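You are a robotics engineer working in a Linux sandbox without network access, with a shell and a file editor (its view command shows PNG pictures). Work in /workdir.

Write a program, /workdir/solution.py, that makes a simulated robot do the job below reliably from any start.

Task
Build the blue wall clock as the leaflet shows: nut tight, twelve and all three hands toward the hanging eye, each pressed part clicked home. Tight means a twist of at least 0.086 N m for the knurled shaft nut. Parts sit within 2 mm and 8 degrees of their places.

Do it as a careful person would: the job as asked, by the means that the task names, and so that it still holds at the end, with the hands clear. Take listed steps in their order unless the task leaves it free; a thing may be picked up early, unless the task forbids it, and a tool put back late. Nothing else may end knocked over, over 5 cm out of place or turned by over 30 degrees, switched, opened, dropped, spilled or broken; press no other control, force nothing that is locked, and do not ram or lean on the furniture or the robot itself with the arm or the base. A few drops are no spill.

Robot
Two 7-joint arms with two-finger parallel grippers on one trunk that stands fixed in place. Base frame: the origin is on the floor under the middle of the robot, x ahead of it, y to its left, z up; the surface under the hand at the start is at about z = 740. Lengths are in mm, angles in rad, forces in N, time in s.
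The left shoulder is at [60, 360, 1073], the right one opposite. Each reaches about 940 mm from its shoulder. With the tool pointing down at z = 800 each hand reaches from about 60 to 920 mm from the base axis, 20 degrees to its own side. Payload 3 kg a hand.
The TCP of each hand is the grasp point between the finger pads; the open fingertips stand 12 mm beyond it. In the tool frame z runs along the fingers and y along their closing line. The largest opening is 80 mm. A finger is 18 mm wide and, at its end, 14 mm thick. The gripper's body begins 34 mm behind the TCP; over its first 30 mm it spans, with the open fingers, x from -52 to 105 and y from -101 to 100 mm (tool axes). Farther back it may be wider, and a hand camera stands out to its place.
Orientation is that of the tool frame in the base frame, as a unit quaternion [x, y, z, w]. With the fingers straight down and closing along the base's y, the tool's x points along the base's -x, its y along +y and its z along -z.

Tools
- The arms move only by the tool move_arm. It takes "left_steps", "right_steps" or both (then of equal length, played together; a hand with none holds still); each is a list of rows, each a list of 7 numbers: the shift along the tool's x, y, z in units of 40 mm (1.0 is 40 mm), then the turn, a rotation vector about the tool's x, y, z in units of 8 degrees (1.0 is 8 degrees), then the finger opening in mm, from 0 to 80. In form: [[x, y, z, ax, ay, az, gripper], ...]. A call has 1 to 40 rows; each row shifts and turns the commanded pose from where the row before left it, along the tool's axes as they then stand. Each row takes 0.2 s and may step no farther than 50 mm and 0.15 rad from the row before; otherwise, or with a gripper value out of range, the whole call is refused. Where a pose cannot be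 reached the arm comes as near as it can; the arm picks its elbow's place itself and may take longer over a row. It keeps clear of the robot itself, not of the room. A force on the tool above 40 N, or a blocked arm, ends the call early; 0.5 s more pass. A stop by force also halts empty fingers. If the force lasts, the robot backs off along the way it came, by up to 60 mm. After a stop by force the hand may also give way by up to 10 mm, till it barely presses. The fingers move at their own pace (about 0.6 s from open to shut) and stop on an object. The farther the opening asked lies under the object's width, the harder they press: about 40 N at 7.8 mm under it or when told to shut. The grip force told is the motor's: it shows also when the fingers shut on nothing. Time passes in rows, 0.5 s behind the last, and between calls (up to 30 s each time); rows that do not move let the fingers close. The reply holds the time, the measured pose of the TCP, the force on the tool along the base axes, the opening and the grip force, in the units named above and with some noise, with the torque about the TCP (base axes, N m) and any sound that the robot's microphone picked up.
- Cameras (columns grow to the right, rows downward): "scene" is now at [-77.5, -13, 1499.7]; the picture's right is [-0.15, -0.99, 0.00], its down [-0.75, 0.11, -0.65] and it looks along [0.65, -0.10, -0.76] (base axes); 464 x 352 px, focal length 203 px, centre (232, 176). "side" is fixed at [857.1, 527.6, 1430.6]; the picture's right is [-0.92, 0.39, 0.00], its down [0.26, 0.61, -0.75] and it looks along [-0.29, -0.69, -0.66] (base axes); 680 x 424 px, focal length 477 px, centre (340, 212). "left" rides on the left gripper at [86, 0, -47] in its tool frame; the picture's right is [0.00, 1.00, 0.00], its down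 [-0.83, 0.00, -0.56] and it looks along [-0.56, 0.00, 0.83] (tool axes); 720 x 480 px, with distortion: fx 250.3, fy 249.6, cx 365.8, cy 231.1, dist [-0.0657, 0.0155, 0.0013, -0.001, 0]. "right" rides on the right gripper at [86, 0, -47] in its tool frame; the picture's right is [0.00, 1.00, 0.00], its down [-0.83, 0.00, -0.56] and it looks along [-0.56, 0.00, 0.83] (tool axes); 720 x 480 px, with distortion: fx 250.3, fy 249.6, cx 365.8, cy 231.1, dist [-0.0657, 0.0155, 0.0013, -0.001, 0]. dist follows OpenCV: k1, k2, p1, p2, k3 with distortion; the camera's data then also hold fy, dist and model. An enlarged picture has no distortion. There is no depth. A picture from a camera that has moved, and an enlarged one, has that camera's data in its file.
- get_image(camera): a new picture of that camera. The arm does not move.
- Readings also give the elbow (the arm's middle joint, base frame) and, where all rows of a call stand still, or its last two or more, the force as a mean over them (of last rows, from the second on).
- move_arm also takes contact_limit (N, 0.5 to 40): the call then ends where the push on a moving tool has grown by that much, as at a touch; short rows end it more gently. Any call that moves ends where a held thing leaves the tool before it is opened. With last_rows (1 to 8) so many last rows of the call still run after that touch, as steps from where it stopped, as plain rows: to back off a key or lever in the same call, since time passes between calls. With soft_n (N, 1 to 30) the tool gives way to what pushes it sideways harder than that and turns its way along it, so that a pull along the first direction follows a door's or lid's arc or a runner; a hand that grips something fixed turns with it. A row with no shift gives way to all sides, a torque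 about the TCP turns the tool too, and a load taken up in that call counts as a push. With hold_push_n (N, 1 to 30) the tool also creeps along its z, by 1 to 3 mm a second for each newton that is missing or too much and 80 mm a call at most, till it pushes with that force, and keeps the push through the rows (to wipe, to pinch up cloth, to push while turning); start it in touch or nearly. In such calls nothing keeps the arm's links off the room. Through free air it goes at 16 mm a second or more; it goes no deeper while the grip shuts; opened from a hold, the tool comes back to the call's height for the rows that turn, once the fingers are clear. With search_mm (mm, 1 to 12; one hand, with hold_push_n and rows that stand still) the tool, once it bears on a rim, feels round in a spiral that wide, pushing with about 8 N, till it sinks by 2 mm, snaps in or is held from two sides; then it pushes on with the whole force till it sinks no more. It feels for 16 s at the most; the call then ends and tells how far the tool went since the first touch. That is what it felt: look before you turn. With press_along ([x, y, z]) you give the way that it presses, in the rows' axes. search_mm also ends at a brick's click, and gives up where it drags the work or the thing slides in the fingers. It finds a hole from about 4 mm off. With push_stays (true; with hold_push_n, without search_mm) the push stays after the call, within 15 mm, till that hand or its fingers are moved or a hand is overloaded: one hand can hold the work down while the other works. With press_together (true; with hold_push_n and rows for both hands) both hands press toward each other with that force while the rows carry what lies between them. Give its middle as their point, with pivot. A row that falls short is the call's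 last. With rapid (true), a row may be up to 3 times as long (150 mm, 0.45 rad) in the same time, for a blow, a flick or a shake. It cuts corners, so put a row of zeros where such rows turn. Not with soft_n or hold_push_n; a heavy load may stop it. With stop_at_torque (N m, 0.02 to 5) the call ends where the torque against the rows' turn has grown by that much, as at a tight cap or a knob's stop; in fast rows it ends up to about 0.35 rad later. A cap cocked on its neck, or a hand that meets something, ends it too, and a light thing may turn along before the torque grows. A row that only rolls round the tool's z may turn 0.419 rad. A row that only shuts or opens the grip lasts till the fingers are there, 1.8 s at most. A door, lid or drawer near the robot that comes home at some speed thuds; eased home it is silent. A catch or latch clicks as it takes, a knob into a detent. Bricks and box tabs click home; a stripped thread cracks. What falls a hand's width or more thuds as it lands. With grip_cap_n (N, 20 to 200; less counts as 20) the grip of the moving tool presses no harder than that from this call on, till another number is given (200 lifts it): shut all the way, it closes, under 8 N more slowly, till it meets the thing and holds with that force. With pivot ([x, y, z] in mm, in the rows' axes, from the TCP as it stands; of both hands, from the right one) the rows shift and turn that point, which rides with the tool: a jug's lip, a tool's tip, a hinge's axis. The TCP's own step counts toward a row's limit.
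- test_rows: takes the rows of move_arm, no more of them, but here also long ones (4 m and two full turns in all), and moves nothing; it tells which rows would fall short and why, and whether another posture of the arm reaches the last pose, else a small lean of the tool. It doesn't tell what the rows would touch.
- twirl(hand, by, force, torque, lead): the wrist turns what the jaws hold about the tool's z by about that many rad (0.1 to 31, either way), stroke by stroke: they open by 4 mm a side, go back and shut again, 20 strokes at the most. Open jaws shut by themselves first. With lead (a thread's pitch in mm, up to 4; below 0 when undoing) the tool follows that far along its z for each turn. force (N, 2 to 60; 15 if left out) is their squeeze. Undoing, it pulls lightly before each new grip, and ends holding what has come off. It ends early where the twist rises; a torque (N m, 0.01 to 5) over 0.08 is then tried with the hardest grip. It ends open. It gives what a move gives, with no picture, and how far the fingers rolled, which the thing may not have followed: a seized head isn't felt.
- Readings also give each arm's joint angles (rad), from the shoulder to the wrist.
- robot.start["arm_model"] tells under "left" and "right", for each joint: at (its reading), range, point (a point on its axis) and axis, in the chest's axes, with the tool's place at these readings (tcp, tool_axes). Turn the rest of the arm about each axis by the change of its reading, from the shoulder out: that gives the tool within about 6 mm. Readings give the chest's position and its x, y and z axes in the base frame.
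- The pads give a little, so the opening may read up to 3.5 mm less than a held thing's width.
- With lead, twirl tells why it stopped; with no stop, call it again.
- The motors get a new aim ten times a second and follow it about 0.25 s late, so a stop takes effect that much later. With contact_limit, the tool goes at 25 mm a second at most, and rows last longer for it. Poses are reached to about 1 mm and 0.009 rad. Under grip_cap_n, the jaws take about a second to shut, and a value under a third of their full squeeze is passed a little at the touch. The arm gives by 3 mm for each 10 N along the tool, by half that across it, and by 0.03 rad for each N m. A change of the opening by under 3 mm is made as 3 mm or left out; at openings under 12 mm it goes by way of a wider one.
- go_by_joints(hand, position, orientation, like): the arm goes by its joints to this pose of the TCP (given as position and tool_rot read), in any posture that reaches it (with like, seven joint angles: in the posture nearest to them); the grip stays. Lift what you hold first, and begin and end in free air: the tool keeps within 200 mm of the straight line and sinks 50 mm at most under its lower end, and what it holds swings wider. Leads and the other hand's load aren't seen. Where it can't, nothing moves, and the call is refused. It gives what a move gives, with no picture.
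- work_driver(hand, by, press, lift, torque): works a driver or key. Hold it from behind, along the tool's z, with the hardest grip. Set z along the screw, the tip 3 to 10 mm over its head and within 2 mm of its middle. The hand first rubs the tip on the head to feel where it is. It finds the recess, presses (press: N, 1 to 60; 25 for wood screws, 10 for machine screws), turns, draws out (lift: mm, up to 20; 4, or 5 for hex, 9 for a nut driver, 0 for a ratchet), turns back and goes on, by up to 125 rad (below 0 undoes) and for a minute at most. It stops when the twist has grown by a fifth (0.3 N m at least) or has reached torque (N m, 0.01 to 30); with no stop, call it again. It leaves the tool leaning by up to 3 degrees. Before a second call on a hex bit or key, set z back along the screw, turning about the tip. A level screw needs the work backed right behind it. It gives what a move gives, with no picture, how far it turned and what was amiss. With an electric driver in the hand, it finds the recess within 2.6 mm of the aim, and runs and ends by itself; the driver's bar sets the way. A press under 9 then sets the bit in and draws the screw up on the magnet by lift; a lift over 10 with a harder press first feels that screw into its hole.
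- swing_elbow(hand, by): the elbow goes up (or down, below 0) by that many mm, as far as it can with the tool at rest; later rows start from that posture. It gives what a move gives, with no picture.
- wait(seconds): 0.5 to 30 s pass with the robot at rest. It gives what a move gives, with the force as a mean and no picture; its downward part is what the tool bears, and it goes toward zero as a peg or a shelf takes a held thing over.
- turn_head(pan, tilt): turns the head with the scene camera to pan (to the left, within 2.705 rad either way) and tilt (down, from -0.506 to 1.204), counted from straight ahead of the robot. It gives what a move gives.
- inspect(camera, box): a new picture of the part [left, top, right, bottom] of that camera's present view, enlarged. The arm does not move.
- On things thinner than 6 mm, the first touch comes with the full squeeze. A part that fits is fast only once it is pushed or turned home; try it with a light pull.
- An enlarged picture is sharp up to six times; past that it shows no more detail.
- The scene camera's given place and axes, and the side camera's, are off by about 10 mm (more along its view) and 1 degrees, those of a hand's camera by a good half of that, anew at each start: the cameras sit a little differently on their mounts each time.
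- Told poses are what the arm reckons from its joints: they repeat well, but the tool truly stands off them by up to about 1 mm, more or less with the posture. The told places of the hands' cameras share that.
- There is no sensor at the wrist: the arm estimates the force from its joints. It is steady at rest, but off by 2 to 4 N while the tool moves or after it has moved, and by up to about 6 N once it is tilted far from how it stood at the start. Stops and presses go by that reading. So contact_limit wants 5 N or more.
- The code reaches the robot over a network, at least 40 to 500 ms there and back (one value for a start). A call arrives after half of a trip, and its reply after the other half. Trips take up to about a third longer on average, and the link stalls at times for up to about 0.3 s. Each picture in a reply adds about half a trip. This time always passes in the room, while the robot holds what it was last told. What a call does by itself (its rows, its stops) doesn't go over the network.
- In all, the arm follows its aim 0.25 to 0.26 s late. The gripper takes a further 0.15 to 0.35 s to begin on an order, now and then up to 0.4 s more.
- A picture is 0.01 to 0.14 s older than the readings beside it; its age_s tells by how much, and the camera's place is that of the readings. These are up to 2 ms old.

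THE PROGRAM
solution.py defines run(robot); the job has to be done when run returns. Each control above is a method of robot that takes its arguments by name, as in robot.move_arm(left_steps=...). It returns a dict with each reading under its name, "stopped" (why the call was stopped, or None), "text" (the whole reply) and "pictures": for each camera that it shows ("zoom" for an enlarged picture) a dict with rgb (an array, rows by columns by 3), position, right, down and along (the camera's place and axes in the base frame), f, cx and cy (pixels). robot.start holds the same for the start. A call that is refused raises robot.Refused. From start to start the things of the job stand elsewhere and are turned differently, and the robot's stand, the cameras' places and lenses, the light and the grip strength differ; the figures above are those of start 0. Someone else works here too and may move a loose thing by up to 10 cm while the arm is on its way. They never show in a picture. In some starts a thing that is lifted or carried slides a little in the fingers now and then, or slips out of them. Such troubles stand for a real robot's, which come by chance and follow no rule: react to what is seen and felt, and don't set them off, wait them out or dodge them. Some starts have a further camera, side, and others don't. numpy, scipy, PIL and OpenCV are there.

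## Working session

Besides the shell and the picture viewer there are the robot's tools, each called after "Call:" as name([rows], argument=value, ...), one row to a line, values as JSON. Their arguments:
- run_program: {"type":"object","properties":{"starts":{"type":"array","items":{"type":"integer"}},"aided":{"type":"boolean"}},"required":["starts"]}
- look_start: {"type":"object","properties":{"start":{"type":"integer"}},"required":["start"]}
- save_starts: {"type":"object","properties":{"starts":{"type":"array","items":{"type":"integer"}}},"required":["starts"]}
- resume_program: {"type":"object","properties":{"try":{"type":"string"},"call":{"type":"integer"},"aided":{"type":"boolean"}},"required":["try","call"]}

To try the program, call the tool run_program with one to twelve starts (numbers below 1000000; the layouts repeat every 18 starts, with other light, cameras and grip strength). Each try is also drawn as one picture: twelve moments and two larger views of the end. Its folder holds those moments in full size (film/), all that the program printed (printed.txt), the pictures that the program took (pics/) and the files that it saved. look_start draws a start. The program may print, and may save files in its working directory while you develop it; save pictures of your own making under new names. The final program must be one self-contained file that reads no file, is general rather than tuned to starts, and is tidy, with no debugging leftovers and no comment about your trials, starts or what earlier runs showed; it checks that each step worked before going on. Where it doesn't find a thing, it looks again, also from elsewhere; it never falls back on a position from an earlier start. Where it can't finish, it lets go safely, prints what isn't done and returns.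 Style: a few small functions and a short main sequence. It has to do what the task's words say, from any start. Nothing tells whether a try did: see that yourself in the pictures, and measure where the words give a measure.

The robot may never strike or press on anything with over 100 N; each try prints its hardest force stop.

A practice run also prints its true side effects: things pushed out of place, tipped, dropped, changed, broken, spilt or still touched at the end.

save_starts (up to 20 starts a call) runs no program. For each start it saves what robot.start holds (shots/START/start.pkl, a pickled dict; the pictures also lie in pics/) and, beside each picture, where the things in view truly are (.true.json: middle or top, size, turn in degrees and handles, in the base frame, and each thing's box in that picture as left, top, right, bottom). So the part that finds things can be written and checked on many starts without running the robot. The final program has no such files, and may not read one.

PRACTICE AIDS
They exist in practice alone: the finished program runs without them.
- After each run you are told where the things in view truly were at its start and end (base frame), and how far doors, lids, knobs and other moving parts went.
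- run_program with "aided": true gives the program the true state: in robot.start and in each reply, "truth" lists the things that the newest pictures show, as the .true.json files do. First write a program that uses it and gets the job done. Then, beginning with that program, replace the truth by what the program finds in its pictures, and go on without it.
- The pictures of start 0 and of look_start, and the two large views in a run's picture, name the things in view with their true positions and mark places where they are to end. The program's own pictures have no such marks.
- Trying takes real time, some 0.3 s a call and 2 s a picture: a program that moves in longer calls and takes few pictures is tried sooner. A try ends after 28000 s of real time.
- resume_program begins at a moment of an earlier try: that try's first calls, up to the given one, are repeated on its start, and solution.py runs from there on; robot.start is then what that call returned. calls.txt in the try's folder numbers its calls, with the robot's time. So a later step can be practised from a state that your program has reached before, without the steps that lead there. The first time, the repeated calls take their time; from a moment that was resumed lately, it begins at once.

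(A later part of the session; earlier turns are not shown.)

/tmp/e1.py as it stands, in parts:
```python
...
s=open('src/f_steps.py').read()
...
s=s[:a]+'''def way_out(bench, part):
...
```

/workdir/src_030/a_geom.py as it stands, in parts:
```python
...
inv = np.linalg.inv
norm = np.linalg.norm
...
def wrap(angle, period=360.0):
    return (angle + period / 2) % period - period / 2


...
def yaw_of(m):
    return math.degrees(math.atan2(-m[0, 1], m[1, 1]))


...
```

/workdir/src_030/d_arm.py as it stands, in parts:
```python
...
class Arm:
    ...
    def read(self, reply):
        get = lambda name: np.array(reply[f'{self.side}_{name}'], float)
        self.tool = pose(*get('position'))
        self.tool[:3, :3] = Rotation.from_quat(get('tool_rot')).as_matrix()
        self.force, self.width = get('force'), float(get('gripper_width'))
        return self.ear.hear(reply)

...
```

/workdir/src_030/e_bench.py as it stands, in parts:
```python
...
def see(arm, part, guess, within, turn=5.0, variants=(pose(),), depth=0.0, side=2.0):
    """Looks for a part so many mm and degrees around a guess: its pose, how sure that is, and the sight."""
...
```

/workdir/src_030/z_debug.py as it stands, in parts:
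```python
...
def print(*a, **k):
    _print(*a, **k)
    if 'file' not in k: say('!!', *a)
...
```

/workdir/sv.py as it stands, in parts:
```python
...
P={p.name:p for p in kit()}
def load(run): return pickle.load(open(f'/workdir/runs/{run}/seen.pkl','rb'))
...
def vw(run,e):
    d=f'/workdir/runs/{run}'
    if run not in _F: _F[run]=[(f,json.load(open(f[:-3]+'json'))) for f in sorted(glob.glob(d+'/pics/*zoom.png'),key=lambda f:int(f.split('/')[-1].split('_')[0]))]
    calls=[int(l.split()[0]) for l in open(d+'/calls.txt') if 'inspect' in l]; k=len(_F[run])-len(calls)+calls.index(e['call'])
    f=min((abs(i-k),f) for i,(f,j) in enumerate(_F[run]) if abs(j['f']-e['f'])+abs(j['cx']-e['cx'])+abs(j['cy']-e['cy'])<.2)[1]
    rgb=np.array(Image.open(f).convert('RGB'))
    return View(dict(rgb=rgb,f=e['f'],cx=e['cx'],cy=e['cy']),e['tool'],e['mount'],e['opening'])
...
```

```bash
cd /workdir; cat src/b_vision.py src/b_where.py; W=150 ./lg.sh 030_713 1050 2000 | grep -v "^  #" | cut -c1-150 | head -70
```

```text
# ---------------------------------------------------------------- edge models and their fit
# A model is an array with a row for each point of an edge: place, tangent, and the colour that
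# the left of the tangent has more of than the right (ANY: unknown).

ANY = (0.0, 0.0, 0.0)
LIGHT = (0.58, 0.58, 0.58)
DARK = (-0.58, -0.58, -0.58)
PALE = (0.2, 0.5, 0.85)
RED = (0.75, -0.45, -0.45)
GREEN = (-0.7, 0.7, 0.0)
GOLD = (0.7, 0.45, -0.55)


def line(a, b, colour=ANY, gap=1.0):
    a, b = np.array(a, float), np.array(b, float)
    n = max(2, round(norm(b - a) / gap))
    places = a + np.outer(np.linspace(0.12, 0.88, n), b - a)
    return np.c_[places, np.tile([*(b - a) / norm(b - a), *colour], (n, 1))]


def outline(corners, z, colour=ANY, gap=1.0):
    """A level polygon, its corners counter-clockwise; the colour is that of its inside."""
    pairs = zip(corners, [*corners[1:], corners[0]])
    return np.vstack([line((*a, z), (*b, z), colour, gap) for a, b in pairs])


def circle(radius, z, colour=ANY, n=40, at=(0, 0), middle=0.0, span=360.0):
    """A level circle, or an arc about the direction middle; the colour is that of its inside."""
    a = np.radians(middle + span * ((np.arange(n) + 0.5) / n - 0.5))
    c, s = np.cos(a), np.sin(a)
    return np.c_[at[0] + radius * c, at[1] + radius * s, np.full(n, z), -s, c, np.zeros(n),
                 np.tile(colour, (n, 1))]


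def bearing(eye, at=(0, 0)):
    return math.degrees(math.atan2(eye[1] - at[1], eye[0] - at[0]))


def disc(radius, bottom, top, eye, colour, n=16):
    """The outline of an upright cylinder as seen from the eye."""
    return np.vstack([circle(radius, top, colour, n, middle=bearing(eye) + 180, span=165),
                      circle(radius, bottom, colour, n, middle=bearing(eye), span=165)])


def mirrored(edges):
    """The edges and their image across the y axis."""
    return np.vstack([edges, edges * [-1, 1, 1, 1, -1, -1, 1, 1, 1]])


def placed(m, edges):
    return np.c_[carry(m, edges[:, :3]), edges[:, 3:6] @ m[:3, :3].T, edges[:, 6:]]


class View:
    """A picture without distortion, taken from the hand at a pose of the tool."""

    def __init__(self, picture, tool, mount, opening=None):
        self.rgb = cv2.GaussianBlur(picture['rgb'].astype(np.float32), (0, 0), 0.7)
        self.f = picture['f']
        self.centre = np.array([picture['cx'], picture['cy']]) - 0.5
        self.camera = tool @ mount
        self.eye = self.camera[:3, 3]
        self.tool, self.opening = tool, opening

    def pixels(self, points):
        q = (np.asarray(points, float) - self.eye) @ self.camera[:3, :3]
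        return self.centre + self.f * q[..., :2] / np.maximum(q[..., 2:], 1.0)

    def scale(self, point):
        """Pixels to the mm at a point."""
        return self.f / max(20.0, (point - self.eye) @ self.camera[:3, 2])

    def shows(self, uv, margin=3):
        size = np.array(self.rgb.shape[1::-1])
        return ((uv > margin) & (uv < size - 1 - margin)).all(-1)

    def clear(self, points):
        """Which of the points the hand and its fingers do not hide."""
        if self.opening is None:
            return np.ones(len(points), bool)
        eye, points = carry(inv(self.tool), self.eye), carry(inv(self.tool), points)
        hidden = points[:, 2] - eye[2] < 0.25 * (eye[0] - points[:, 0])
        for x in (9, 3, -3, -9):
            share = (x - eye[0]) / np.minimum(points[:, 0] - eye[0], -1e-3)
            _, y, z = (eye + share[:, None] * (points - eye)).T
            beside = np.abs(y) - self.opening / 2
            inner, outer = np.where(z < -7, 9, -0.4), 15.5 + (-6 - z).clip(0) * 0.8
            hidden |= (share < 1.01) & (z < 12.5) & (beside > inner) & (beside < outer)
        return ~hidden

    def sample(self, uv, image=None):
        flat = uv.reshape(len(uv), -1, 2).astype(np.float32)
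        image = self.rgb if image is None else image
        values = cv2.remap(image, flat, None, cv2.INTER_LINEAR, borderMode=cv2.BORDER_REPLICATE)
        return values.reshape(*uv.shape[:-1], -1)

    def edges(self, model, m):
        """The edges of a model at a pose that the picture can show."""
        edges = placed(m, model(carry(inv(m), self.eye)))
        seen = self.clear(edges[:, :3]) & self.shows(self.pixels(edges[:, :3]))
        return edges[seen] if seen.mean() > 0.1 else edges

    def project(self, edges):
        """Pixels of the edge points, and the unit normals to the left of their tangents."""
        uv = self.pixels(edges[..., :3])
        along = self.pixels(edges[..., :3] + 0.05 * edges[..., 3:6]) - uv
        along /= norm(along, axis=-1, keepdims=True) + 1e-9
        return uv, along[..., ::-1] * [1, -1]

    def edge_offsets(self, edges, reach):
        """For each edge point: pixels to the picture's edge along its normal, and its strength."""
        uv, normal = self.project(edges)
        steps = np.arange(-math.ceil(reach) - 2, math.ceil(reach) + 3)
        across = uv[:, None] + steps[:, None] * normal[:, None]
        along = normal[:, None, ::-1] * [1, -1]
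        profile = sum(self.sample(across + k * along) for k in (-2, 0, 2)) / 3
        rise = contrast(profile[:, 2:] - profile[:, :-2], edges[:, None, 6:])
        before, peak, after = rise[:, :-2], rise[:, 1:-1], rise[:, 2:]
        merit = np.sqrt(peak.clip(0)) * np.exp(-0.7 * (steps[2:-2] / reach) ** 2)
        pick = np.arange(len(uv)), (merit * (peak >= before) * (peak >= after)).argmax(1)
        before, peak, after = before[pick], peak[pick], after[pick]
        fraction = 0.5 * (after - before) / np.maximum(2 * peak - before - after, 1e-3)
        strength = ((peak - 3) / 7).clip(0, 1) * (peak >= before) * (peak >= after) * self.shows(uv)
        return steps[2:-2][pick[1]] + fraction.clip(-1, 1), strength, uv, normal

    def scan(self, model, poses, step):
        """How well a model's edges lie on the picture's at each of many poses, a step apart."""
        blur = max(1.0, 0.45 * step * self.scale(poses[len(poses) // 2][:3, 3]))
        soft = cv2.GaussianBlur(self.rgb, (0, 0), blur) * blur * 2.5
        dv, du = np.gradient(soft, axis=(0, 1))
        scores = []
        for _, group in itertools.groupby(poses, key=lambda m: m[:3, :3].round(3).tobytes()):
            group = np.array(list(group))
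            middle = group[len(group) // 2]
            edges = self.edges(model, middle)
            share = len(edges) / len(model(carry(inv(middle), self.eye)))
            edges = edges[::1 + len(edges) // 160]
            normal = self.project(edges)[1]
            uv = self.pixels(edges[:, :3] + (group[:, None, :3, 3] - middle[:3, 3]))
            rise = contrast(self.sample(uv, du) * normal[:, :1] + self.sample(uv, dv) * normal[:, 1:], edges[:, 6:])
            scores.append(share * (rise / (np.abs(rise) + 25) * self.shows(uv)).mean(1))
        return np.concatenate(scores)


def contrast(change, colour):
    return np.where(colour.any(-1), (change * colour).sum(-1), 0.8 * norm(change, axis=-1))


def fit(sights, start, slack, reach=2.0):
    """Moves a pose till the models lie on the edges of their views; sights are (view, model).

    A model is a function of the camera's place in the part's frame. slack is how far the pose
    may be expected to move: x, y, z, and the turns about these. Returns the pose and the share
    of the edge points that the pictures bear out.
    """
    m, moved = start.copy(), np.zeros(6)
    prior = np.diag(1 / (np.r_[slack[:3], np.radians(slack[3:])] + 1e-5) ** 2)
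    for shrink in (1, 1, 0.6, 0.6, 0.35, 0.35, 0.2, 0, 0, 0):
        rows, errors, weights, agree = [], [], [], []
        for view, model in sights:
            edges = view.edges(model, m)
            scale = view.scale(edges[:, :3].mean(0))
            width = max(3.0, reach * shrink * scale)
            offset, strength, uv, normal = view.edge_offsets(edges, width)
            slope = np.stack([((view.pixels(edges[:, :3] + d) - uv) * normal).sum(1) * 100
                              for d in np.eye(3) / 100], 1)
            rows.append(np.c_[slope, np.cross(edges[:, :3] - m[:3, 3], slope)])
            errors.append(offset)
            weights.append(strength / (1 + (offset / (0.33 * width)) ** 2) ** 2 / (0.33 * width) ** 2)
            agree.append((strength > 0.3) & (np.abs(offset) < max(1.3, 0.12 * scale)))
        rows, errors, weights = np.vstack(rows), np.concatenate(errors), np.concatenate(weights)
        step = np.linalg.solve(rows.T * weights @ rows + prior, rows.T * weights @ errors - prior @ moved)
        moved += step
        m[:3, 3] += step[:3]
        m[:3, :3] = Rotation.from_rotvec(step[3:]).as_matrix() @ m[:3, :3]
    return m, np.concatenate(agree).mean()


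def meet(eyes, points):
    """Where the lines of sight from some eyes through some points meet."""
    across = [np.eye(3) - np.outer(ray, ray) / (ray @ ray) for ray in np.subtract(points, eyes)]
    return np.linalg.solve(sum(across), sum(a @ eye for a, eye in zip(across, eyes)))


def locate(sights, guess, within, slack, turns=(np.eye(4),), step=1.0, patience=0):
    """Searches so many mm along x, y and z around a guess, with these turns, and fits the best.

    As long as no fit is good, up to patience more turns are fitted.
    """
    shifts = np.array(list(itertools.product(*(around(limit, step) for limit in within))))
    poses = np.repeat([guess @ turn for turn in turns], len(shifts), 0)
    poses[:, :3, 3] += np.tile(shifts, (len(turns), 1))
    scores = sum(view.scan(model, poses, step) for view, model in sights)
    tried = []
    for m in poses[np.argsort(-scores)[:200]]:
        if all(norm(m[:3, 3] - t[:3, 3]) > 2.1 * step or norm(m[:3, :3] - t[:3, :3]) > 0.3 for t in tried):
            tried.append(m)
    found = [fit(sights, m, slack, 1.5 * step) for m in tried[:4]]
    each = scores.reshape(len(turns), -1).argmax(1) + np.arange(0, len(poses), len(shifts))
    for m in poses[each[np.argsort(-scores[each])[:patience]]]:
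        if max(agree for _, agree in found) < 0.75:
            found.append(fit(sights, m, slack, 1.5 * step))
    return max(found, key=lambda pair: pair[1])


# ---------------------------------------------------------------- colour patches and their search
# A tint is log(red / green), log(blue / green) and the log of the brightness over the mat's.

BROWN = [(0.4, -0.28, -0.4), (0.39, -0.32, -0.05)]
BLUE = [(-0.24, 0.61, -0.07)]
BLACK = [(0.05, -0.06, -0.65), (0.05, -0.06, -0.35)]
LEAF = [(-0.5, -0.4, 0.1)]
SCARLET = [(1.2, -0.18, 0.05), (0.9, -0.22, 0.05), (0.6, -0.15, 0.4)]
WHITE = [(0.05, -0.09, 0.95)]
BRASS = [(0.24, -0.8, 0.55), (0.05, -0.65, 0.9), (0.25, -1.1, 0.4)]
SHINY = BRASS + [(0.27, -0.8, 0.1), (0.35, -0.95, -0.35), (0.02, -0.35, 1.05)]

Patch = collections.namedtuple('Patch', 'tints radius hole start end', defaults=(0, (0, 0), None))


def patch_weights(patch, points):
    """A patch is what lies within its radius of a point or line; it counts against its surroundings."""
    way = np.subtract(patch.end or patch.start, patch.start)
    share = ((points - patch.start) @ way / max(way @ way, 1e-9)).clip(0, 1)
    distance = norm(points - patch.start - share[..., None] * way, axis=-1)
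    inside = (distance >= patch.hole) & (distance <= patch.radius)
    around = (distance > patch.radius + 2) & (distance < patch.radius * 1.2 + 7) | (distance < patch.hole - 2)
    return inside / inside.sum() - around / around.sum()


def likely_poses(view, part, centre, radius):
    """Where a part's patches match the picture, within a radius of a centre and at its height: (score, pose)."""
    pitch = 1.0 if radius < 200 else 1.5
    grid = lambda half: np.dstack(np.meshgrid(*[around(half, pitch)] * 2))
    floor, window = grid(radius) + centre[:2], grid(part.size + 15)
    uv = view.pixels(np.dstack([floor, np.full(floor.shape[:2], centre[2] + part.top)]))
    logs, shown = np.log(view.sample(uv) + 6), view.shows(uv)
    grey = shown & (np.ptp(logs, axis=-1) < 0.2) & (floor[..., 0] > centre[0])
    usual = np.percentile(logs[grey], 40) if grey.any() else logs.mean()
    tints = np.dstack([logs[..., 0] - logs[..., 1], logs[..., 2] - logs[..., 1], logs.mean(-1) - usual])
    alike = lambda tint: np.exp(-(((tints - tint) / (0.2, 0.25, 0.45)) ** 2).sum(-1)) * shown
    turns = [pose(yaw=yaw) for yaw in range(0, 360, 10 if len(part.patches) > 1 else 360)]
    turns += [lie for lie in part.lies if part.doubt and part.size > 60]
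    ray = (view.eye - centre) / (view.eye - centre)[2]
    scores = 1.0
    for patch in part.patches:
        likeness = np.max([alike(tint) for tint in patch.tints], 0).astype(np.float32)
        kernels = [patch_weights(patch, window @ inv(turn[:2, :2] - np.outer(ray[:2], turn[2, :2])).T) for turn in turns]
        matches = np.array([cv2.filter2D(likeness, -1, kernel) for kernel in kernels])
        scores = scores * (matches.clip(0) + 0.03) ** (1 / len(part.patches))
    best = scores.max(0)
    peaks = np.argwhere((best == ndimage.maximum_filter(best, 21)) & (best > 0.13))
    return [(best[i, j], pose(*floor[i, j], centre[2]) @ turns[scores[:, i, j].argmax()]) for i, j in peaks]


def wood_near(view, point, height):
    """Points around a point where the picture shows a broad piece of wood, taken to be at this height."""
    points = np.dstack([*np.meshgrid(*[around(90, 3)] * 2), np.zeros((61, 61))]) + (*point[:2], height)
    uv = view.pixels(points)
    red, _, blue = np.log(view.sample(uv) + 6).transpose(2, 0, 1)
    warmth = red - blue - np.median([0, *(red - blue)[np.abs(red - blue) < 0.28]])
    return points[ndimage.binary_opening((warmth > 0.28) & (warmth < 0.95) & view.shows(uv), np.ones((4, 4)))]
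==== #1051 fasten sweep hand clock [691.51 61.86 740.49 | -85.0]
==== #1051 height_in_seat sweep hand clock [691.51 61.86 740.49 | -85.0]
see#1052 see_clock dial [689.9 65.0 765.74 | -90.6] q0.16 d[-3.27 -1.34 -0.46 | -5.6]
see#1054 see_clock dial [693.22 70.43 765.89 | -84.4] q0.78 d[-8.39 2.45 -0.3 | 0.6]
see#1055 height_in_seat sweep hand [693.78 70.24 780.6 | -85.2] q0.94 d[0.24 0.53 -3.19 | -0.7]
   check z -1.99
   owed sweep hand 0
==== #1055 build_in bezel clock [693.22 70.43 740.19 | -84.4]
==== #1056 grab bezel clock [693.22 70.43 740.19 | -84.4]
see#1058 sight_up bezel [736.54 -149.72 739.71 | 139.4] q0.9 d[1.48 0.58 1.2 | 0.1]
see#1060 sight_up bezel [736.8 -149.86 740.97 | 139.3] q0.57 d[-0.31 -0.06 1.29 | -0.2]
   grabbed [736.72 -149.8 740.89 | 139.3] cost 49 right
hand#1065 bezel [78.62 -0.36 -13.71 | -179.7 1.1 0.1] q0.72 was [78.69 -0.31 -15.11 | -179.9] free [-78.6   -0.36  13.69]
==== #1066 insert bezel clock [693.22 70.43 740.19 | -84.4]
see#1068 see_clock dial [693.24 70.41 766.08 | -84.5] q0.78 d[0.02 0.02 0.19 | -0.1]
hand#1069 bezel [78.6 0.07 -15.18 | -179.3 0.1 -1.1] q0.65 was [78.62 -0.36 -13.71 | -179.7 1.1 0.1] free [-7.862e+01  7.000e-02  1.520e+01]
hand#1071 bezel [78.32 -0.06 -15.14 | -179.5 0.0 -1.0] q0.54 was [78.6 0.07 -15.18 | -179.3 0.1 -1.1] free [-7.830e+01 -6.000e-02  1.513e+01]
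   off after settle [-0.03 -0.36 14.67 | -0.0 -0.1 -1.1]
   off after lower [-0.87 0.34 1.92 | -0.0 0.3 -1.0]
==== #1077 fasten bezel clock [693.24 70.41 740.38 | -84.5]
==== #1077 height_in_seat bezel clock [693.24 70.41 740.38 | -84.5]
see#1079 see_clock dial [693.36 71.14 765.85 | -84.5] q0.7 d[-0.71 0.18 -0.24 | -0.0]
see#1080 height_in_seat bezel [693.89 71.71 775.65 | -84.5] q0.63 d[-0.51 0.59 -1.9 | -0.1]
   check z 0.60
==== #1080 push bezel clock [693.36 71.14 740.15 | -84.5]
see#1083 see_clock dial [693.01 69.83 765.66 | -84.4] q0.69 d[1.27 -0.47 -0.19 | 0.1]
   tips after lower [-0.06 0.86 15.54 | 90.4]
   tips after press [0.13 0.83 14.14 | 90.4]
==== #1099 height_in_seat bezel clock [693.01 69.83 739.96 | -84.4]
see#1101 see_clock dial [693.45 70.55 765.53 | -84.4] q0.63 d[-0.67 0.52 -0.13 | 0.0]
see#1102 height_in_seat bezel [693.78 70.72 774.3 | -84.9] q0.64 d[-0.14 0.34 -2.93 | -0.5]
   check z -0.43
   owed bezel 0
!! The clock is built.
```

```bash
cd /workdir; cat src/z_debug.py | head -120; cat replay.py | head -60
```

```text
# ---- development only
import pickle, time, traceback, sys
_LOG = open('log.txt', 'w'); _N = [0]; _SEEN = []
def say(*a):
    print(*[np.round(x, 2) if isinstance(x, (np.ndarray, float)) else x for x in a], file=_LOG, flush=True)
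_print = print
def print(*a, **k):
    _print(*a, **k)
    if 'file' not in k: say('!!', *a)
import warnings; warnings.filterwarnings('ignore', 'Gimbal')
def ps(m):
    r = Rotation.from_matrix(m[:3, :3]).as_euler('ZYX', degrees=True)
    if abs(r[2]) > 90: r = Rotation.from_matrix((m @ pose(pitch=180))[:3, :3]).as_euler('ZYX', degrees=True)
    return '[%.2f %.2f %.2f | %.1f %.1f %.1f]' % (*m[:3, 3], *r)
class Spy:
    def __init__(self, robot): self._r = robot; self.start = robot.start; self.Refused = robot.Refused; self.truth = {}
    def __getattr__(self, name):
        def call(**kw):
            rep = getattr(self._r, name)(**kw); _N[0] += 1; self.last = rep; self.kw = kw
            if name == 'inspect':
                self.zoom = _N[0]
                h = re.findall('heard.*', rep['text'])
                if h: say('  inspect', h)
            return rep
        return call
_read = Arm.read
def _r(self, reply):
    _read(self, reply)
    if reply is not self.robot.start:
        extra = [l for l in reply['text'].split('\n') if l and not re.match(r'(time|left_|right_|chest|head |left joints|right joints|truth|stops so far)', l)]
        opts = ' '.join(f'{k[:7]}={v}' for k, v in self.robot.kw.items() if not k.endswith('steps'))
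        say(f"  #{_N[0]} t{reply['time']:.1f} {self.side[0]}", ps(self.tool), 'w%.1f/%.0f' % (self.width, self.opening), 'g%.0f' % reply[self.side + '_gripper_force'], 'F', *self.force.round(1), 'Mz', reply[self.side + '_moment'][2], 'Q' + ','.join('%.1f' % q for q in reply[self.side + '_joint angles']), opts, '|', ' | '.join(extra)[:300])
    return reply
Arm.read = _r
_vinit = View.__init__
def _vi(self, picture, tool, mount, opening=None):
    _vinit(self, picture, tool, mount, opening); self.meta = dict(call=_N[0], tool=tool.copy(), mount=mount, opening=opening, f=picture['f'], cx=picture['cx'], cy=picture['cy']); _LAST[0] = self
_LAST = [None]
View.__init__ = _vi
def _note(kind, name, view, m, agree, **kw):
    _SEEN.append(dict(view.meta, kind=kind, name=name, m=m, agree=agree, **kw)); pickle.dump(_SEEN, open('seen.pkl', 'wb'))
_see = see
def see(arm, part, guess, within, *a, **k):
    t0 = time.time(); m, agree, sight = _see(arm, part, guess, within, *a, **k)
    who = sys._getframe(1).f_code.co_name
    if who == 'spot': who = sys._getframe(2).f_code.co_name
    say(f'see#{_N[0]} {who} {part.name}', ps(m), 'q%.2f' % agree, 'moved', ps(inv(guess) @ m), '%.1fs' % (time.time() - t0))
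    _note(who, part.name, sight[0], m, agree, guess=guess); return m, agree, sight
_sih = see_in_hand
def see_in_hand(arm, part):
    g0 = arm.grasp; _sih(arm, part); v = _LAST[0]
    q = fit([(v, part.edges)], arm.grasp, (.01,) * 3 + (0,) * 3, .1)[1]
    say(f'hand#{_N[0]} {part.name}', ps(pose(pitch=180) @ arm.grasp), 'q%.2f' % q, 'was', ps(pose(pitch=180) @ g0), 'free', fit([(v, part.edges)], arm.grasp, (3, 3, 3, 0, 0, 0), 1)[0][:3, 3]); _note('hand', part.name, v, arm.grasp, q, guess=g0)
_lp = likely_poses
def likely_poses(view, part, centre, radius):
    out = _lp(view, part, centre, radius); _note('wide', part.name, view, np.eye(4), 0, centre=centre, radius=radius)
    say(f'likely#{_N[0]} {part.name} r{radius}', [(round(float(s), 2), int(m[0, 3]), int(m[1, 3])) for s, m in sorted(out, key=lambda p: -p[0])[:6]]); return out
_cal = Arm.calibrate
def _c(self):
    ok = _cal(self); say('cal', self.side, ok, ps(inv(CAMERA) @ self.mount)); return ok
Arm.calibrate = _c
_B = [None]
def _state(bench):
    return dict(call=_N[0], arm=bench.arm.side, built=[p.name for p in bench.built], parts={p.name: (p.pose, p.source, p.home, p.inside, p.doubt, p.stand, bench.ear.owed, p.astray) for p in bench.parts},
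                arms={a.side: dict(mount=a.mount, opening=a.opening, lens={k: v for k, v in a.lens.items() if k != 'rgb'}, grasp=a.grasp, held_width=a.held_width, hold=a.hold and a.hold.__dict__ | dict(then=None)) for a in bench.arms})
_STATES = {}
def _wrap(name):
    f = globals()[name]
    def g(bench, *a, **k):
        _B[0] = bench; tag = f"{name} {getattr(a[0], 'name', '')}"
        say(f'==== #{_N[0]}', tag, 'clock', ps(bench.case.pose))
        _STATES[_N[0], tag] = _state(bench); pickle.dump(_STATES, open('states.pkl', 'wb'))
        out = f(bench, *a, **k)
        if name == 'recover' and 'truth' in bench.arm.robot.last: say('   truth', [(t['name'], t['centre'], t['yaw'], t['tilt']) for t in bench.arm.robot.last['truth'] if t['name'].split()[-1] == a[0].name.split()[0 if 'stud' in a[0].name else -1] or a[0].name in t['name']])
        if name == 'fasten': say('   owed', a[0].name, bench.ear.owed)
        if name == 'height_in_seat': say('   check z %.2f' % out)
        if name == 'grab': say('   grabbed', ps(a[0].pose), 'cost %.0f' % a[1].cost, a[1].arm.side)
        return out
    globals()[name] = g
for _n in 'build_in grab draw_nearer insert push screw_down fasten height_in_seat recover hand_over draw_out'.split(): _wrap(_n)
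def _off(name):
    f = getattr(Arm, name)
    def g(self, *a, **k):
        out = f(self, *a, **k); b = _B[0]
        if b and len(b.built) < 15 and (name != 'stay' or 'search_mm' in k):
            p = b.parts[len(b.built)]
            if self.grasp is not None:
                d = inv(b.seat(p)) @ self.tool @ self.grasp
                if norm(d[:3, 3]) < 40: say(f'   off after {name}', ps(d))
            elif name != 'settle':
                d = inv(b.seat(p)) @ self.tool @ pose(z=TIP)
                if norm(d[:3, 3]) < 40: say(f'   tips after {name}', ps(d))
        return out
    setattr(Arm, name, g)
for _n in 'settle lower stay press'.split(): _off(_n)
def restore(robot, run_dir, call):
    S = [s for (c, tag), s in pickle.load(open(f'/workdir/runs/{run_dir}/states.pkl', 'rb')).items() if c == call][0]
    _N[0] = call; rep = robot.wait(seconds=.5)
    robot.start = dict(rep, pictures={k: a['lens'] for k, a in S['arms'].items()})
    bench = Bench(robot)
    for a in bench.arms:
        a.__dict__.update(S['arms'][a.side])
        if a.side == S['arm']: bench.arm = a
    for p in bench.parts: p.pose, p.source, p.home, p.inside, p.doubt, p.stand, bench.ear.owed, p.astray = S['parts'][p.name]
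    for p in bench.parts: p.view = View(dict(rgb=np.zeros((9, 9, 3)), f=1, cx=1, cy=1), np.eye(4), np.eye(4))
    bench.built = [p for p in bench.parts if p.name in S['built']]; _B[0] = bench
    return bench
_run = run
def run(robot):
    try: main(Spy(robot))
    except BaseException: say(traceback.format_exc()); raise
main = _run
# offline check of sight_up's pieces and seek's spot on stored pictures
from sv import *
class A:
    def __init__(s,run,e): s.v=vw(run,e); s.tool=e['tool']; s.mount=e['mount']
    def look(s,*a): return None
    def view(s,p): return s.v
if __name__=='__main__':
  for run,call,name,doubt in (('019_start14',29,'battery',6),('019_start14',116,'battery',6),('019_start2',247,'brass washer',22),('019_start14',164,'battery',22)):
    e=[e for e in load(run) if e['call']==call][-1]; p=P[name]; p.doubt=doubt; t0=time.time()
    m,q,_=spot(A(run,e),p,e['guess'],6,12); print(run,call,m[:3,3].round(1),round(math.degrees(math.atan2(m[1,0],m[0,0]))),round(lean_of(m)),round(q,2),round(time.time()-t0,1))
```

```bash
cd /workdir; grep -h "height_in_seat \(short\|long\|sweep\) hand \[" runs/02[4-8]*/log.txt runs/030*/log.txt | sed -E 's/.*seat ([a-z]+) hand.* q([0-9.]+).*/\1 \2/' | sort | awk '{a[$1]=a[$1]" "$2} END{for(k in a) print k, a[k]}'; cat t46.py | head -50; ls runs/030_start713 | head; ls runs/030_start713/pics | head -5
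```

```text
short  0.18 0.19 0.19 0.21 0.21 0.23 0.23 0.24 0.27 0.31 0.32 0.32 0.32 0.32 0.34 0.35 0.35 0.39 0.40 0.40 0.42 0.42 0.42 0.42 0.44 0.44 0.44 0.47 0.48 0.48 0.48 0.52 0.52 0.53 0.53 0.53 0.55 0.55 0.55 0.55 0.56 0.56 0.58 0.61 0.61 0.61 0.63 0.63 0.65 0.65 0.68 0.69 0.69 0.73 0.73 0.73 0.73 0.73 0.74 0.74 0.76 0.76 0.76 0.77 0.77 0.77 0.77 0.77 0.77 0.77 0.79 0.79 0.79 0.79 0.79 0.81 0.81 0.81 0.81 0.81 0.81 0.82 0.82 0.82 0.82 0.84 0.85 0.85 0.87 0.87 0.87 0.87 0.87 0.87 0.89 0.90 0.90 0.90 0.90
long  0.39 0.42 0.43 0.54 0.55 0.57 0.57 0.57 0.58 0.64 0.64 0.64 0.64 0.65 0.65 0.66 0.66 0.66 0.66 0.66 0.66 0.68 0.68 0.68 0.69 0.73 0.75 0.77 0.78 0.78 0.80 0.80 0.80 0.80 0.81 0.81 0.81 0.82 0.84 0.84 0.85 0.85 0.85 0.85 0.85 0.85 0.86 0.86 0.86 0.86 0.86 0.86 0.86 0.86 0.86 0.86 0.86 0.86 0.86 0.86 0.88 0.88 0.88 0.88 0.88 0.88 0.88 0.89 0.89 0.89 0.89 0.89 0.89 0.89 0.90 0.90 0.91 0.91 0.91 0.91 0.91 0.91 0.91 0.92 0.92 0.92 0.92 0.93 0.93 0.95 0.95 0.95 0.96
sweep  0.08 0.08 0.09 0.12 0.12 0.20 0.23 0.30 0.30 0.34 0.39 0.41 0.41 0.42 0.47 0.50 0.50 0.52 0.61 0.66 0.66 0.66 0.67 0.67 0.73 0.73 0.73 0.77 0.77 0.77 0.78 0.78 0.78 0.80 0.80 0.81 0.88 0.88 0.88 0.91 0.91 0.92 0.92 0.92 0.92 0.92 0.92 0.92 0.92 0.92 0.92 0.94 0.94 0.94 0.94 0.94 0.94 0.94 0.94 0.94 0.94 0.94 0.94 0.94 0.94 0.94 0.94 0.94 0.94 0.94 0.94 0.94 0.94 0.94 0.94 0.94 0.94 0.95 0.95 0.95 0.95 0.95 0.95 0.95 0.98 0.98
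import sys,glob,os,json,time,numpy as np,cv2,types
g={}; exec(''.join(open(f).read() for f in sorted(glob.glob('/workdir/src/[a-f]_*.py'))),g); globals().update({k:v for k,v in g.items() if not k.startswith('__')})
run='029_start710'
calls=[int(l.split()[0]) for l in open(f'/workdir/runs/{run}/calls.txt') if 'inspect' in l]
fs=sorted(glob.glob(f'/workdir/runs/{run}/pics/*_zoom.png'),key=lambda f:int(os.path.basename(f).split('_')[0]))
by=dict(zip(calls,fs))
def pic(c):
    j=json.load(open(by[c][:-3]+'json')); 
    if c==calls[0]: print(j)
    return dict(rgb=cv2.imread(by[c])[...,::-1],f=j.get('f',j.get('fx')),cx=j['cx'],cy=j['cy'])
pic(calls[0])
sights=[(View(pic(c),np.eye(4),CAMERA),fingers(w)) for c,w in zip(calls[3:6],(16,50,79.9))]
rough,_=locate(sights[1:2],np.eye(4),(14,14,18),(3,3,3,.5,.5,.5),step=2); found,q=fit(sights,rough,(3,3,3,1,1,1),1.5); mount=inv(found)@CAMERA; print('cal',q)
def ps(m):
    r=Rotation.from_matrix(m[:3,:3]).as_euler('ZYX',degrees=True); return '[%.2f %.2f %.2f | %.1f %.1f %.1f]'%(*m[:3,3],*r)
part=kit()[1]; YAW=int(sys.argv[1])
for seq in ((90,94,98,106,109,114,122,125,129),):
    arm=types.SimpleNamespace(tool=np.eye(4),mount=mount,width=6.7,grasp=inv(tool_down((0,0,30),YAW)))
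    for c in seq:
        arm.look=lambda *a: pic(c); t=time.time(); see_in_hand(arm,part)
        q=fit([(View(pic(c),np.eye(4),mount,6.7),part.edges)],arm.grasp,(.01,)*3+(0,)*3,.1)[1]
        print(c,ps(pose(pitch=180)@arm.grasp),'%.2f'%q,'%.1fs'%(time.time()-t))
calls.txt
film
film.png
log.txt
pics
printed.txt
seen.pkl
solution.py
states.pkl
000_left.json
000_left.png
000_right.json
000_right.png
000_scene.json
```

```bash
cd /workdir; cat sv.py | head -30; nproc; cat > t48.py <<'E'
from sv import *
from multiprocessing import Pool
import glob,os
class A:
    def __init__(s,run,e): s.v=vw(run,e); s.tool=e['tool']; s.mount=e['mount']
    def look(s,*a): return None
    def view(s,p): return s.v
def one(run):
    out=[]
    try: es=load(run)
    except Exception as x: return []
    for e in es:
        if e['kind']=='height_in_seat' and 'hand' in e['name']:
            p=P[e['name']]; t0=time.time(); a=A(run,e)
            r=[]
            for turn in (25,180):
                t0=time.time(); m,q,_=see(a,p,e['guess'],1,turn,depth=2+p.rim/2,side=0.3); d=inv(e['guess'])@m
                r.append('%5.2f yaw %6.1f xy %.1f z %4.1f %.1fs'%(q,wrap(yaw_of(m)-yaw_of(e['guess'])),norm(d[:2,3]),d[2,3],time.time()-t0))
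            out.append('%s #%d %s tz %.0f | %s | %s'%(run,e['call'],e['name'][:5],e['tool'][2,3],*r))
    return out
if __name__=='__main__':
    runs=sorted(os.path.basename(d) for d in glob.glob('runs/02[5-8]*')+glob.glob('runs/030*'))
    with Pool(4) as pool:
        for o in pool.imap(one,runs):
            for l in o: print(l,flush=True)
E
export OMP_NUM_THREADS=1; timeout 560 python3 t48.py > /tmp/t48.txt 2>&1; wc -l /tmp/t48.txt; awk '{y1=$9; y2=$18; d=y1-y2; if (d<0) d=-d; if (d>3) print}' /tmp/t48.txt | head -70
```

```text
from mock2 import *
import collections
P={p.name:p for p in kit()}
def load(run): return pickle.load(open(f'/workdir/runs/{run}/seen.pkl','rb'))
_F={}
def vw(run,e):
    d=f'/workdir/runs/{run}'
    if run not in _F: _F[run]=[(f,json.load(open(f[:-3]+'json'))) for f in sorted(glob.glob(d+'/pics/*zoom.png'),key=lambda f:int(f.split('/')[-1].split('_')[0]))]
    calls=[int(l.split()[0]) for l in open(d+'/calls.txt') if 'inspect' in l]; k=len(_F[run])-len(calls)+calls.index(e['call'])
    f=min((abs(i-k),f) for i,(f,j) in enumerate(_F[run]) if abs(j['f']-e['f'])+abs(j['cx']-e['cx'])+abs(j['cy']-e['cy'])<.2)[1]
    rgb=np.array(Image.open(f).convert('RGB'))
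    return View(dict(rgb=rgb,f=e['f'],cx=e['cx'],cy=e['cy']),e['tool'],e['mount'],e['opening'])
def err(T,e,m=None):
    m=e['m'] if m is None else m; p=P[e['name']]; t=min(true_poses(T,p),key=lambda t:norm((t-m)[:2,3]))
    return norm((t-m)[:2,3]), abs(wrap(math.degrees(math.atan2(m[1,0],m[0,0]))-yaw_of(t),p.period or 1e-3))
if __name__=='__main__':
    R=collections.defaultdict(lambda:([],[]))
    for d in sorted(glob.glob(f'runs/{sys.argv[1]}_start*')):
        run=d.split('/')[1]; s=int(run.split('start')[1]); T=things(s%18)
        for e in load(run):
            if e['kind']=='seek':
                dd,a=err(T,e); R[e['name'].split()[0]][int(dd>8 or a>8)].append(f"{s}#{e['call']}:{e['agree']:.2f}({dd:.0f},{a:.0f})")
    for n,(g,b) in R.items(): print(n,'GOOD',*g); print('     BAD',*b)
2
27 /tmp/t48.txt
```

```bash
cd /workdir; cat /tmp/t48.txt | cut -c1-150
```

```text
multiprocessing.pool.RemoteTraceback: 
"""
Traceback (most recent call last):
  File "/workdir/t48.py", line 14, in one
    p=P[e['name']]; t0=time.time(); a=A(run,e)
                                      ~^^^^^^^
  File "/workdir/t48.py", line 5, in __init__
    def __init__(s,run,e): s.v=vw(run,e); s.tool=e['tool']; s.mount=e['mount']
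                               ~~^^^^^^^
  File "/workdir/sv.py", line 10, in vw
    f=min((abs(i-k),f) for i,(f,j) in enumerate(_F[run]) if abs(j['f']-e['f'])+abs(j['cx']-e['cx'])+abs(j['cy']-e['cy'])<.2)[1]
      ~~~^^^^^^^^^^^^^^^^^^^^^^^^^^^^^^^^^^^^^^^^^^^^^^^^^^^^^^^^^^^^^^^^^^^^^^^^^^^^^^^^^^^^^^^^^^^^^^^^^^^^^^^^^^^^^^^^^^^
ValueError: min() iterable argument is empty
"""

The above exception was the direct cause of the following exception:

Traceback (most recent call last):
  File "/workdir/t48.py", line 24, in <module>
    for o in pool.imap(one,runs):
             ~~~~~~~~~^^^^^^^^^^
ValueError: min() iterable argument is empty
```

```bash
cd /workdir; python3 - <<'E'
s=open('t48.py').read()
s=s.replace("p=P[e['name']]; t0=time.time(); a=A(run,e)\n","p=P[e['name']]\n            try: a=A(run,e)\n            except ValueError: continue\n").replace('Pool(4)','Pool(2)')
open('t48.py','w').write(s)
E
export OMP_NUM_THREADS=1; timeout 560 python3 t48.py > /tmp/t48.txt 2>&1; wc -l /tmp/t48.txt; head -3 /tmp/t48.txt; awk '{y1=$9; y2=$18; d=y1-y2; if (d<0) d=-d; if (d>3) print}' /tmp/t48.txt | head -70
```

```text
194 /tmp/t48.txt
026_start402 #857 short tz 819 |  0.56 yaw   13.9 xy 0.6 z -1.5 0.1s |  0.56 yaw   13.9 xy 0.6 z -1.5 0.2s
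026_start402 #879 short tz 879 |  0.79 yaw   14.1 xy 0.8 z  0.3 0.1s |  0.79 yaw   14.1 xy 0.8 z  0.3 0.2s
026_start402 #885 short tz 914 |  0.79 yaw   13.9 xy 0.8 z -0.1 0.1s |  0.79 yaw   13.9 xy 0.8 z -0.1 0.1s
026_start409 #592 short tz 880 |  0.21 yaw    3.2 xy 1.0 z  1.6 0.1s |  0.13 yaw   26.4 xy 1.1 z  3.5 0.2s
026_start409 #794 short tz 821 |  0.27 yaw   -7.1 xy 1.0 z  1.0 0.1s |  0.35 yaw   40.5 xy 1.2 z -0.6 0.2s
026_start409 #832 short tz 822 |  0.32 yaw   -7.0 xy 1.0 z -1.2 0.1s |  0.34 yaw   41.3 xy 1.1 z -0.5 0.2s
026_start409 #855 short tz 820 |  0.31 yaw  -20.2 xy 1.1 z -0.7 0.1s |  0.34 yaw   41.3 xy 1.2 z -0.8 0.2s
026_start409 #878 short tz 822 |  0.32 yaw   -6.8 xy 1.0 z -1.5 0.1s |  0.35 yaw   41.8 xy 1.1 z -0.4 0.2s
026_start409 #911 short tz 821 |  0.32 yaw   -6.9 xy 1.0 z -1.4 0.1s |  0.34 yaw   40.9 xy 1.1 z -0.4 0.2s
026_start411 #719 short tz 880 |  0.23 yaw    6.6 xy 1.3 z  4.4 0.1s |  0.18 yaw   26.2 xy 1.0 z  3.7 0.2s
027_start509 #856 sweep tz 848 |  0.12 yaw    8.0 xy 1.3 z -0.9 0.1s |  0.16 yaw   36.2 xy 1.0 z -3.3 0.2s
028_start612 #896 short tz 879 |  0.18 yaw   -6.8 xy 1.0 z  3.4 0.1s |  0.19 yaw   57.8 xy 0.9 z  3.1 0.2s
030_start713 #679 sweep tz 828 |  0.41 yaw  -14.7 xy 1.0 z -1.4 0.1s |  0.71 yaw  -31.1 xy 1.1 z -1.4 0.2s
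030_start713 #718 sweep tz 863 |  0.47 yaw    3.9 xy 1.0 z -1.8 0.1s |  0.69 yaw  -35.1 xy 0.1 z -0.5 0.2s
030_start713 #881 sweep tz 828 |  0.50 yaw    4.3 xy 0.1 z -0.5 0.1s |  0.89 yaw -178.2 xy 0.1 z -0.5 0.2s
030_start714 #606 short tz 821 |  0.32 yaw   -0.4 xy 0.9 z  1.4 0.1s |  0.35 yaw   40.1 xy 1.1 z -0.6 0.2s
```

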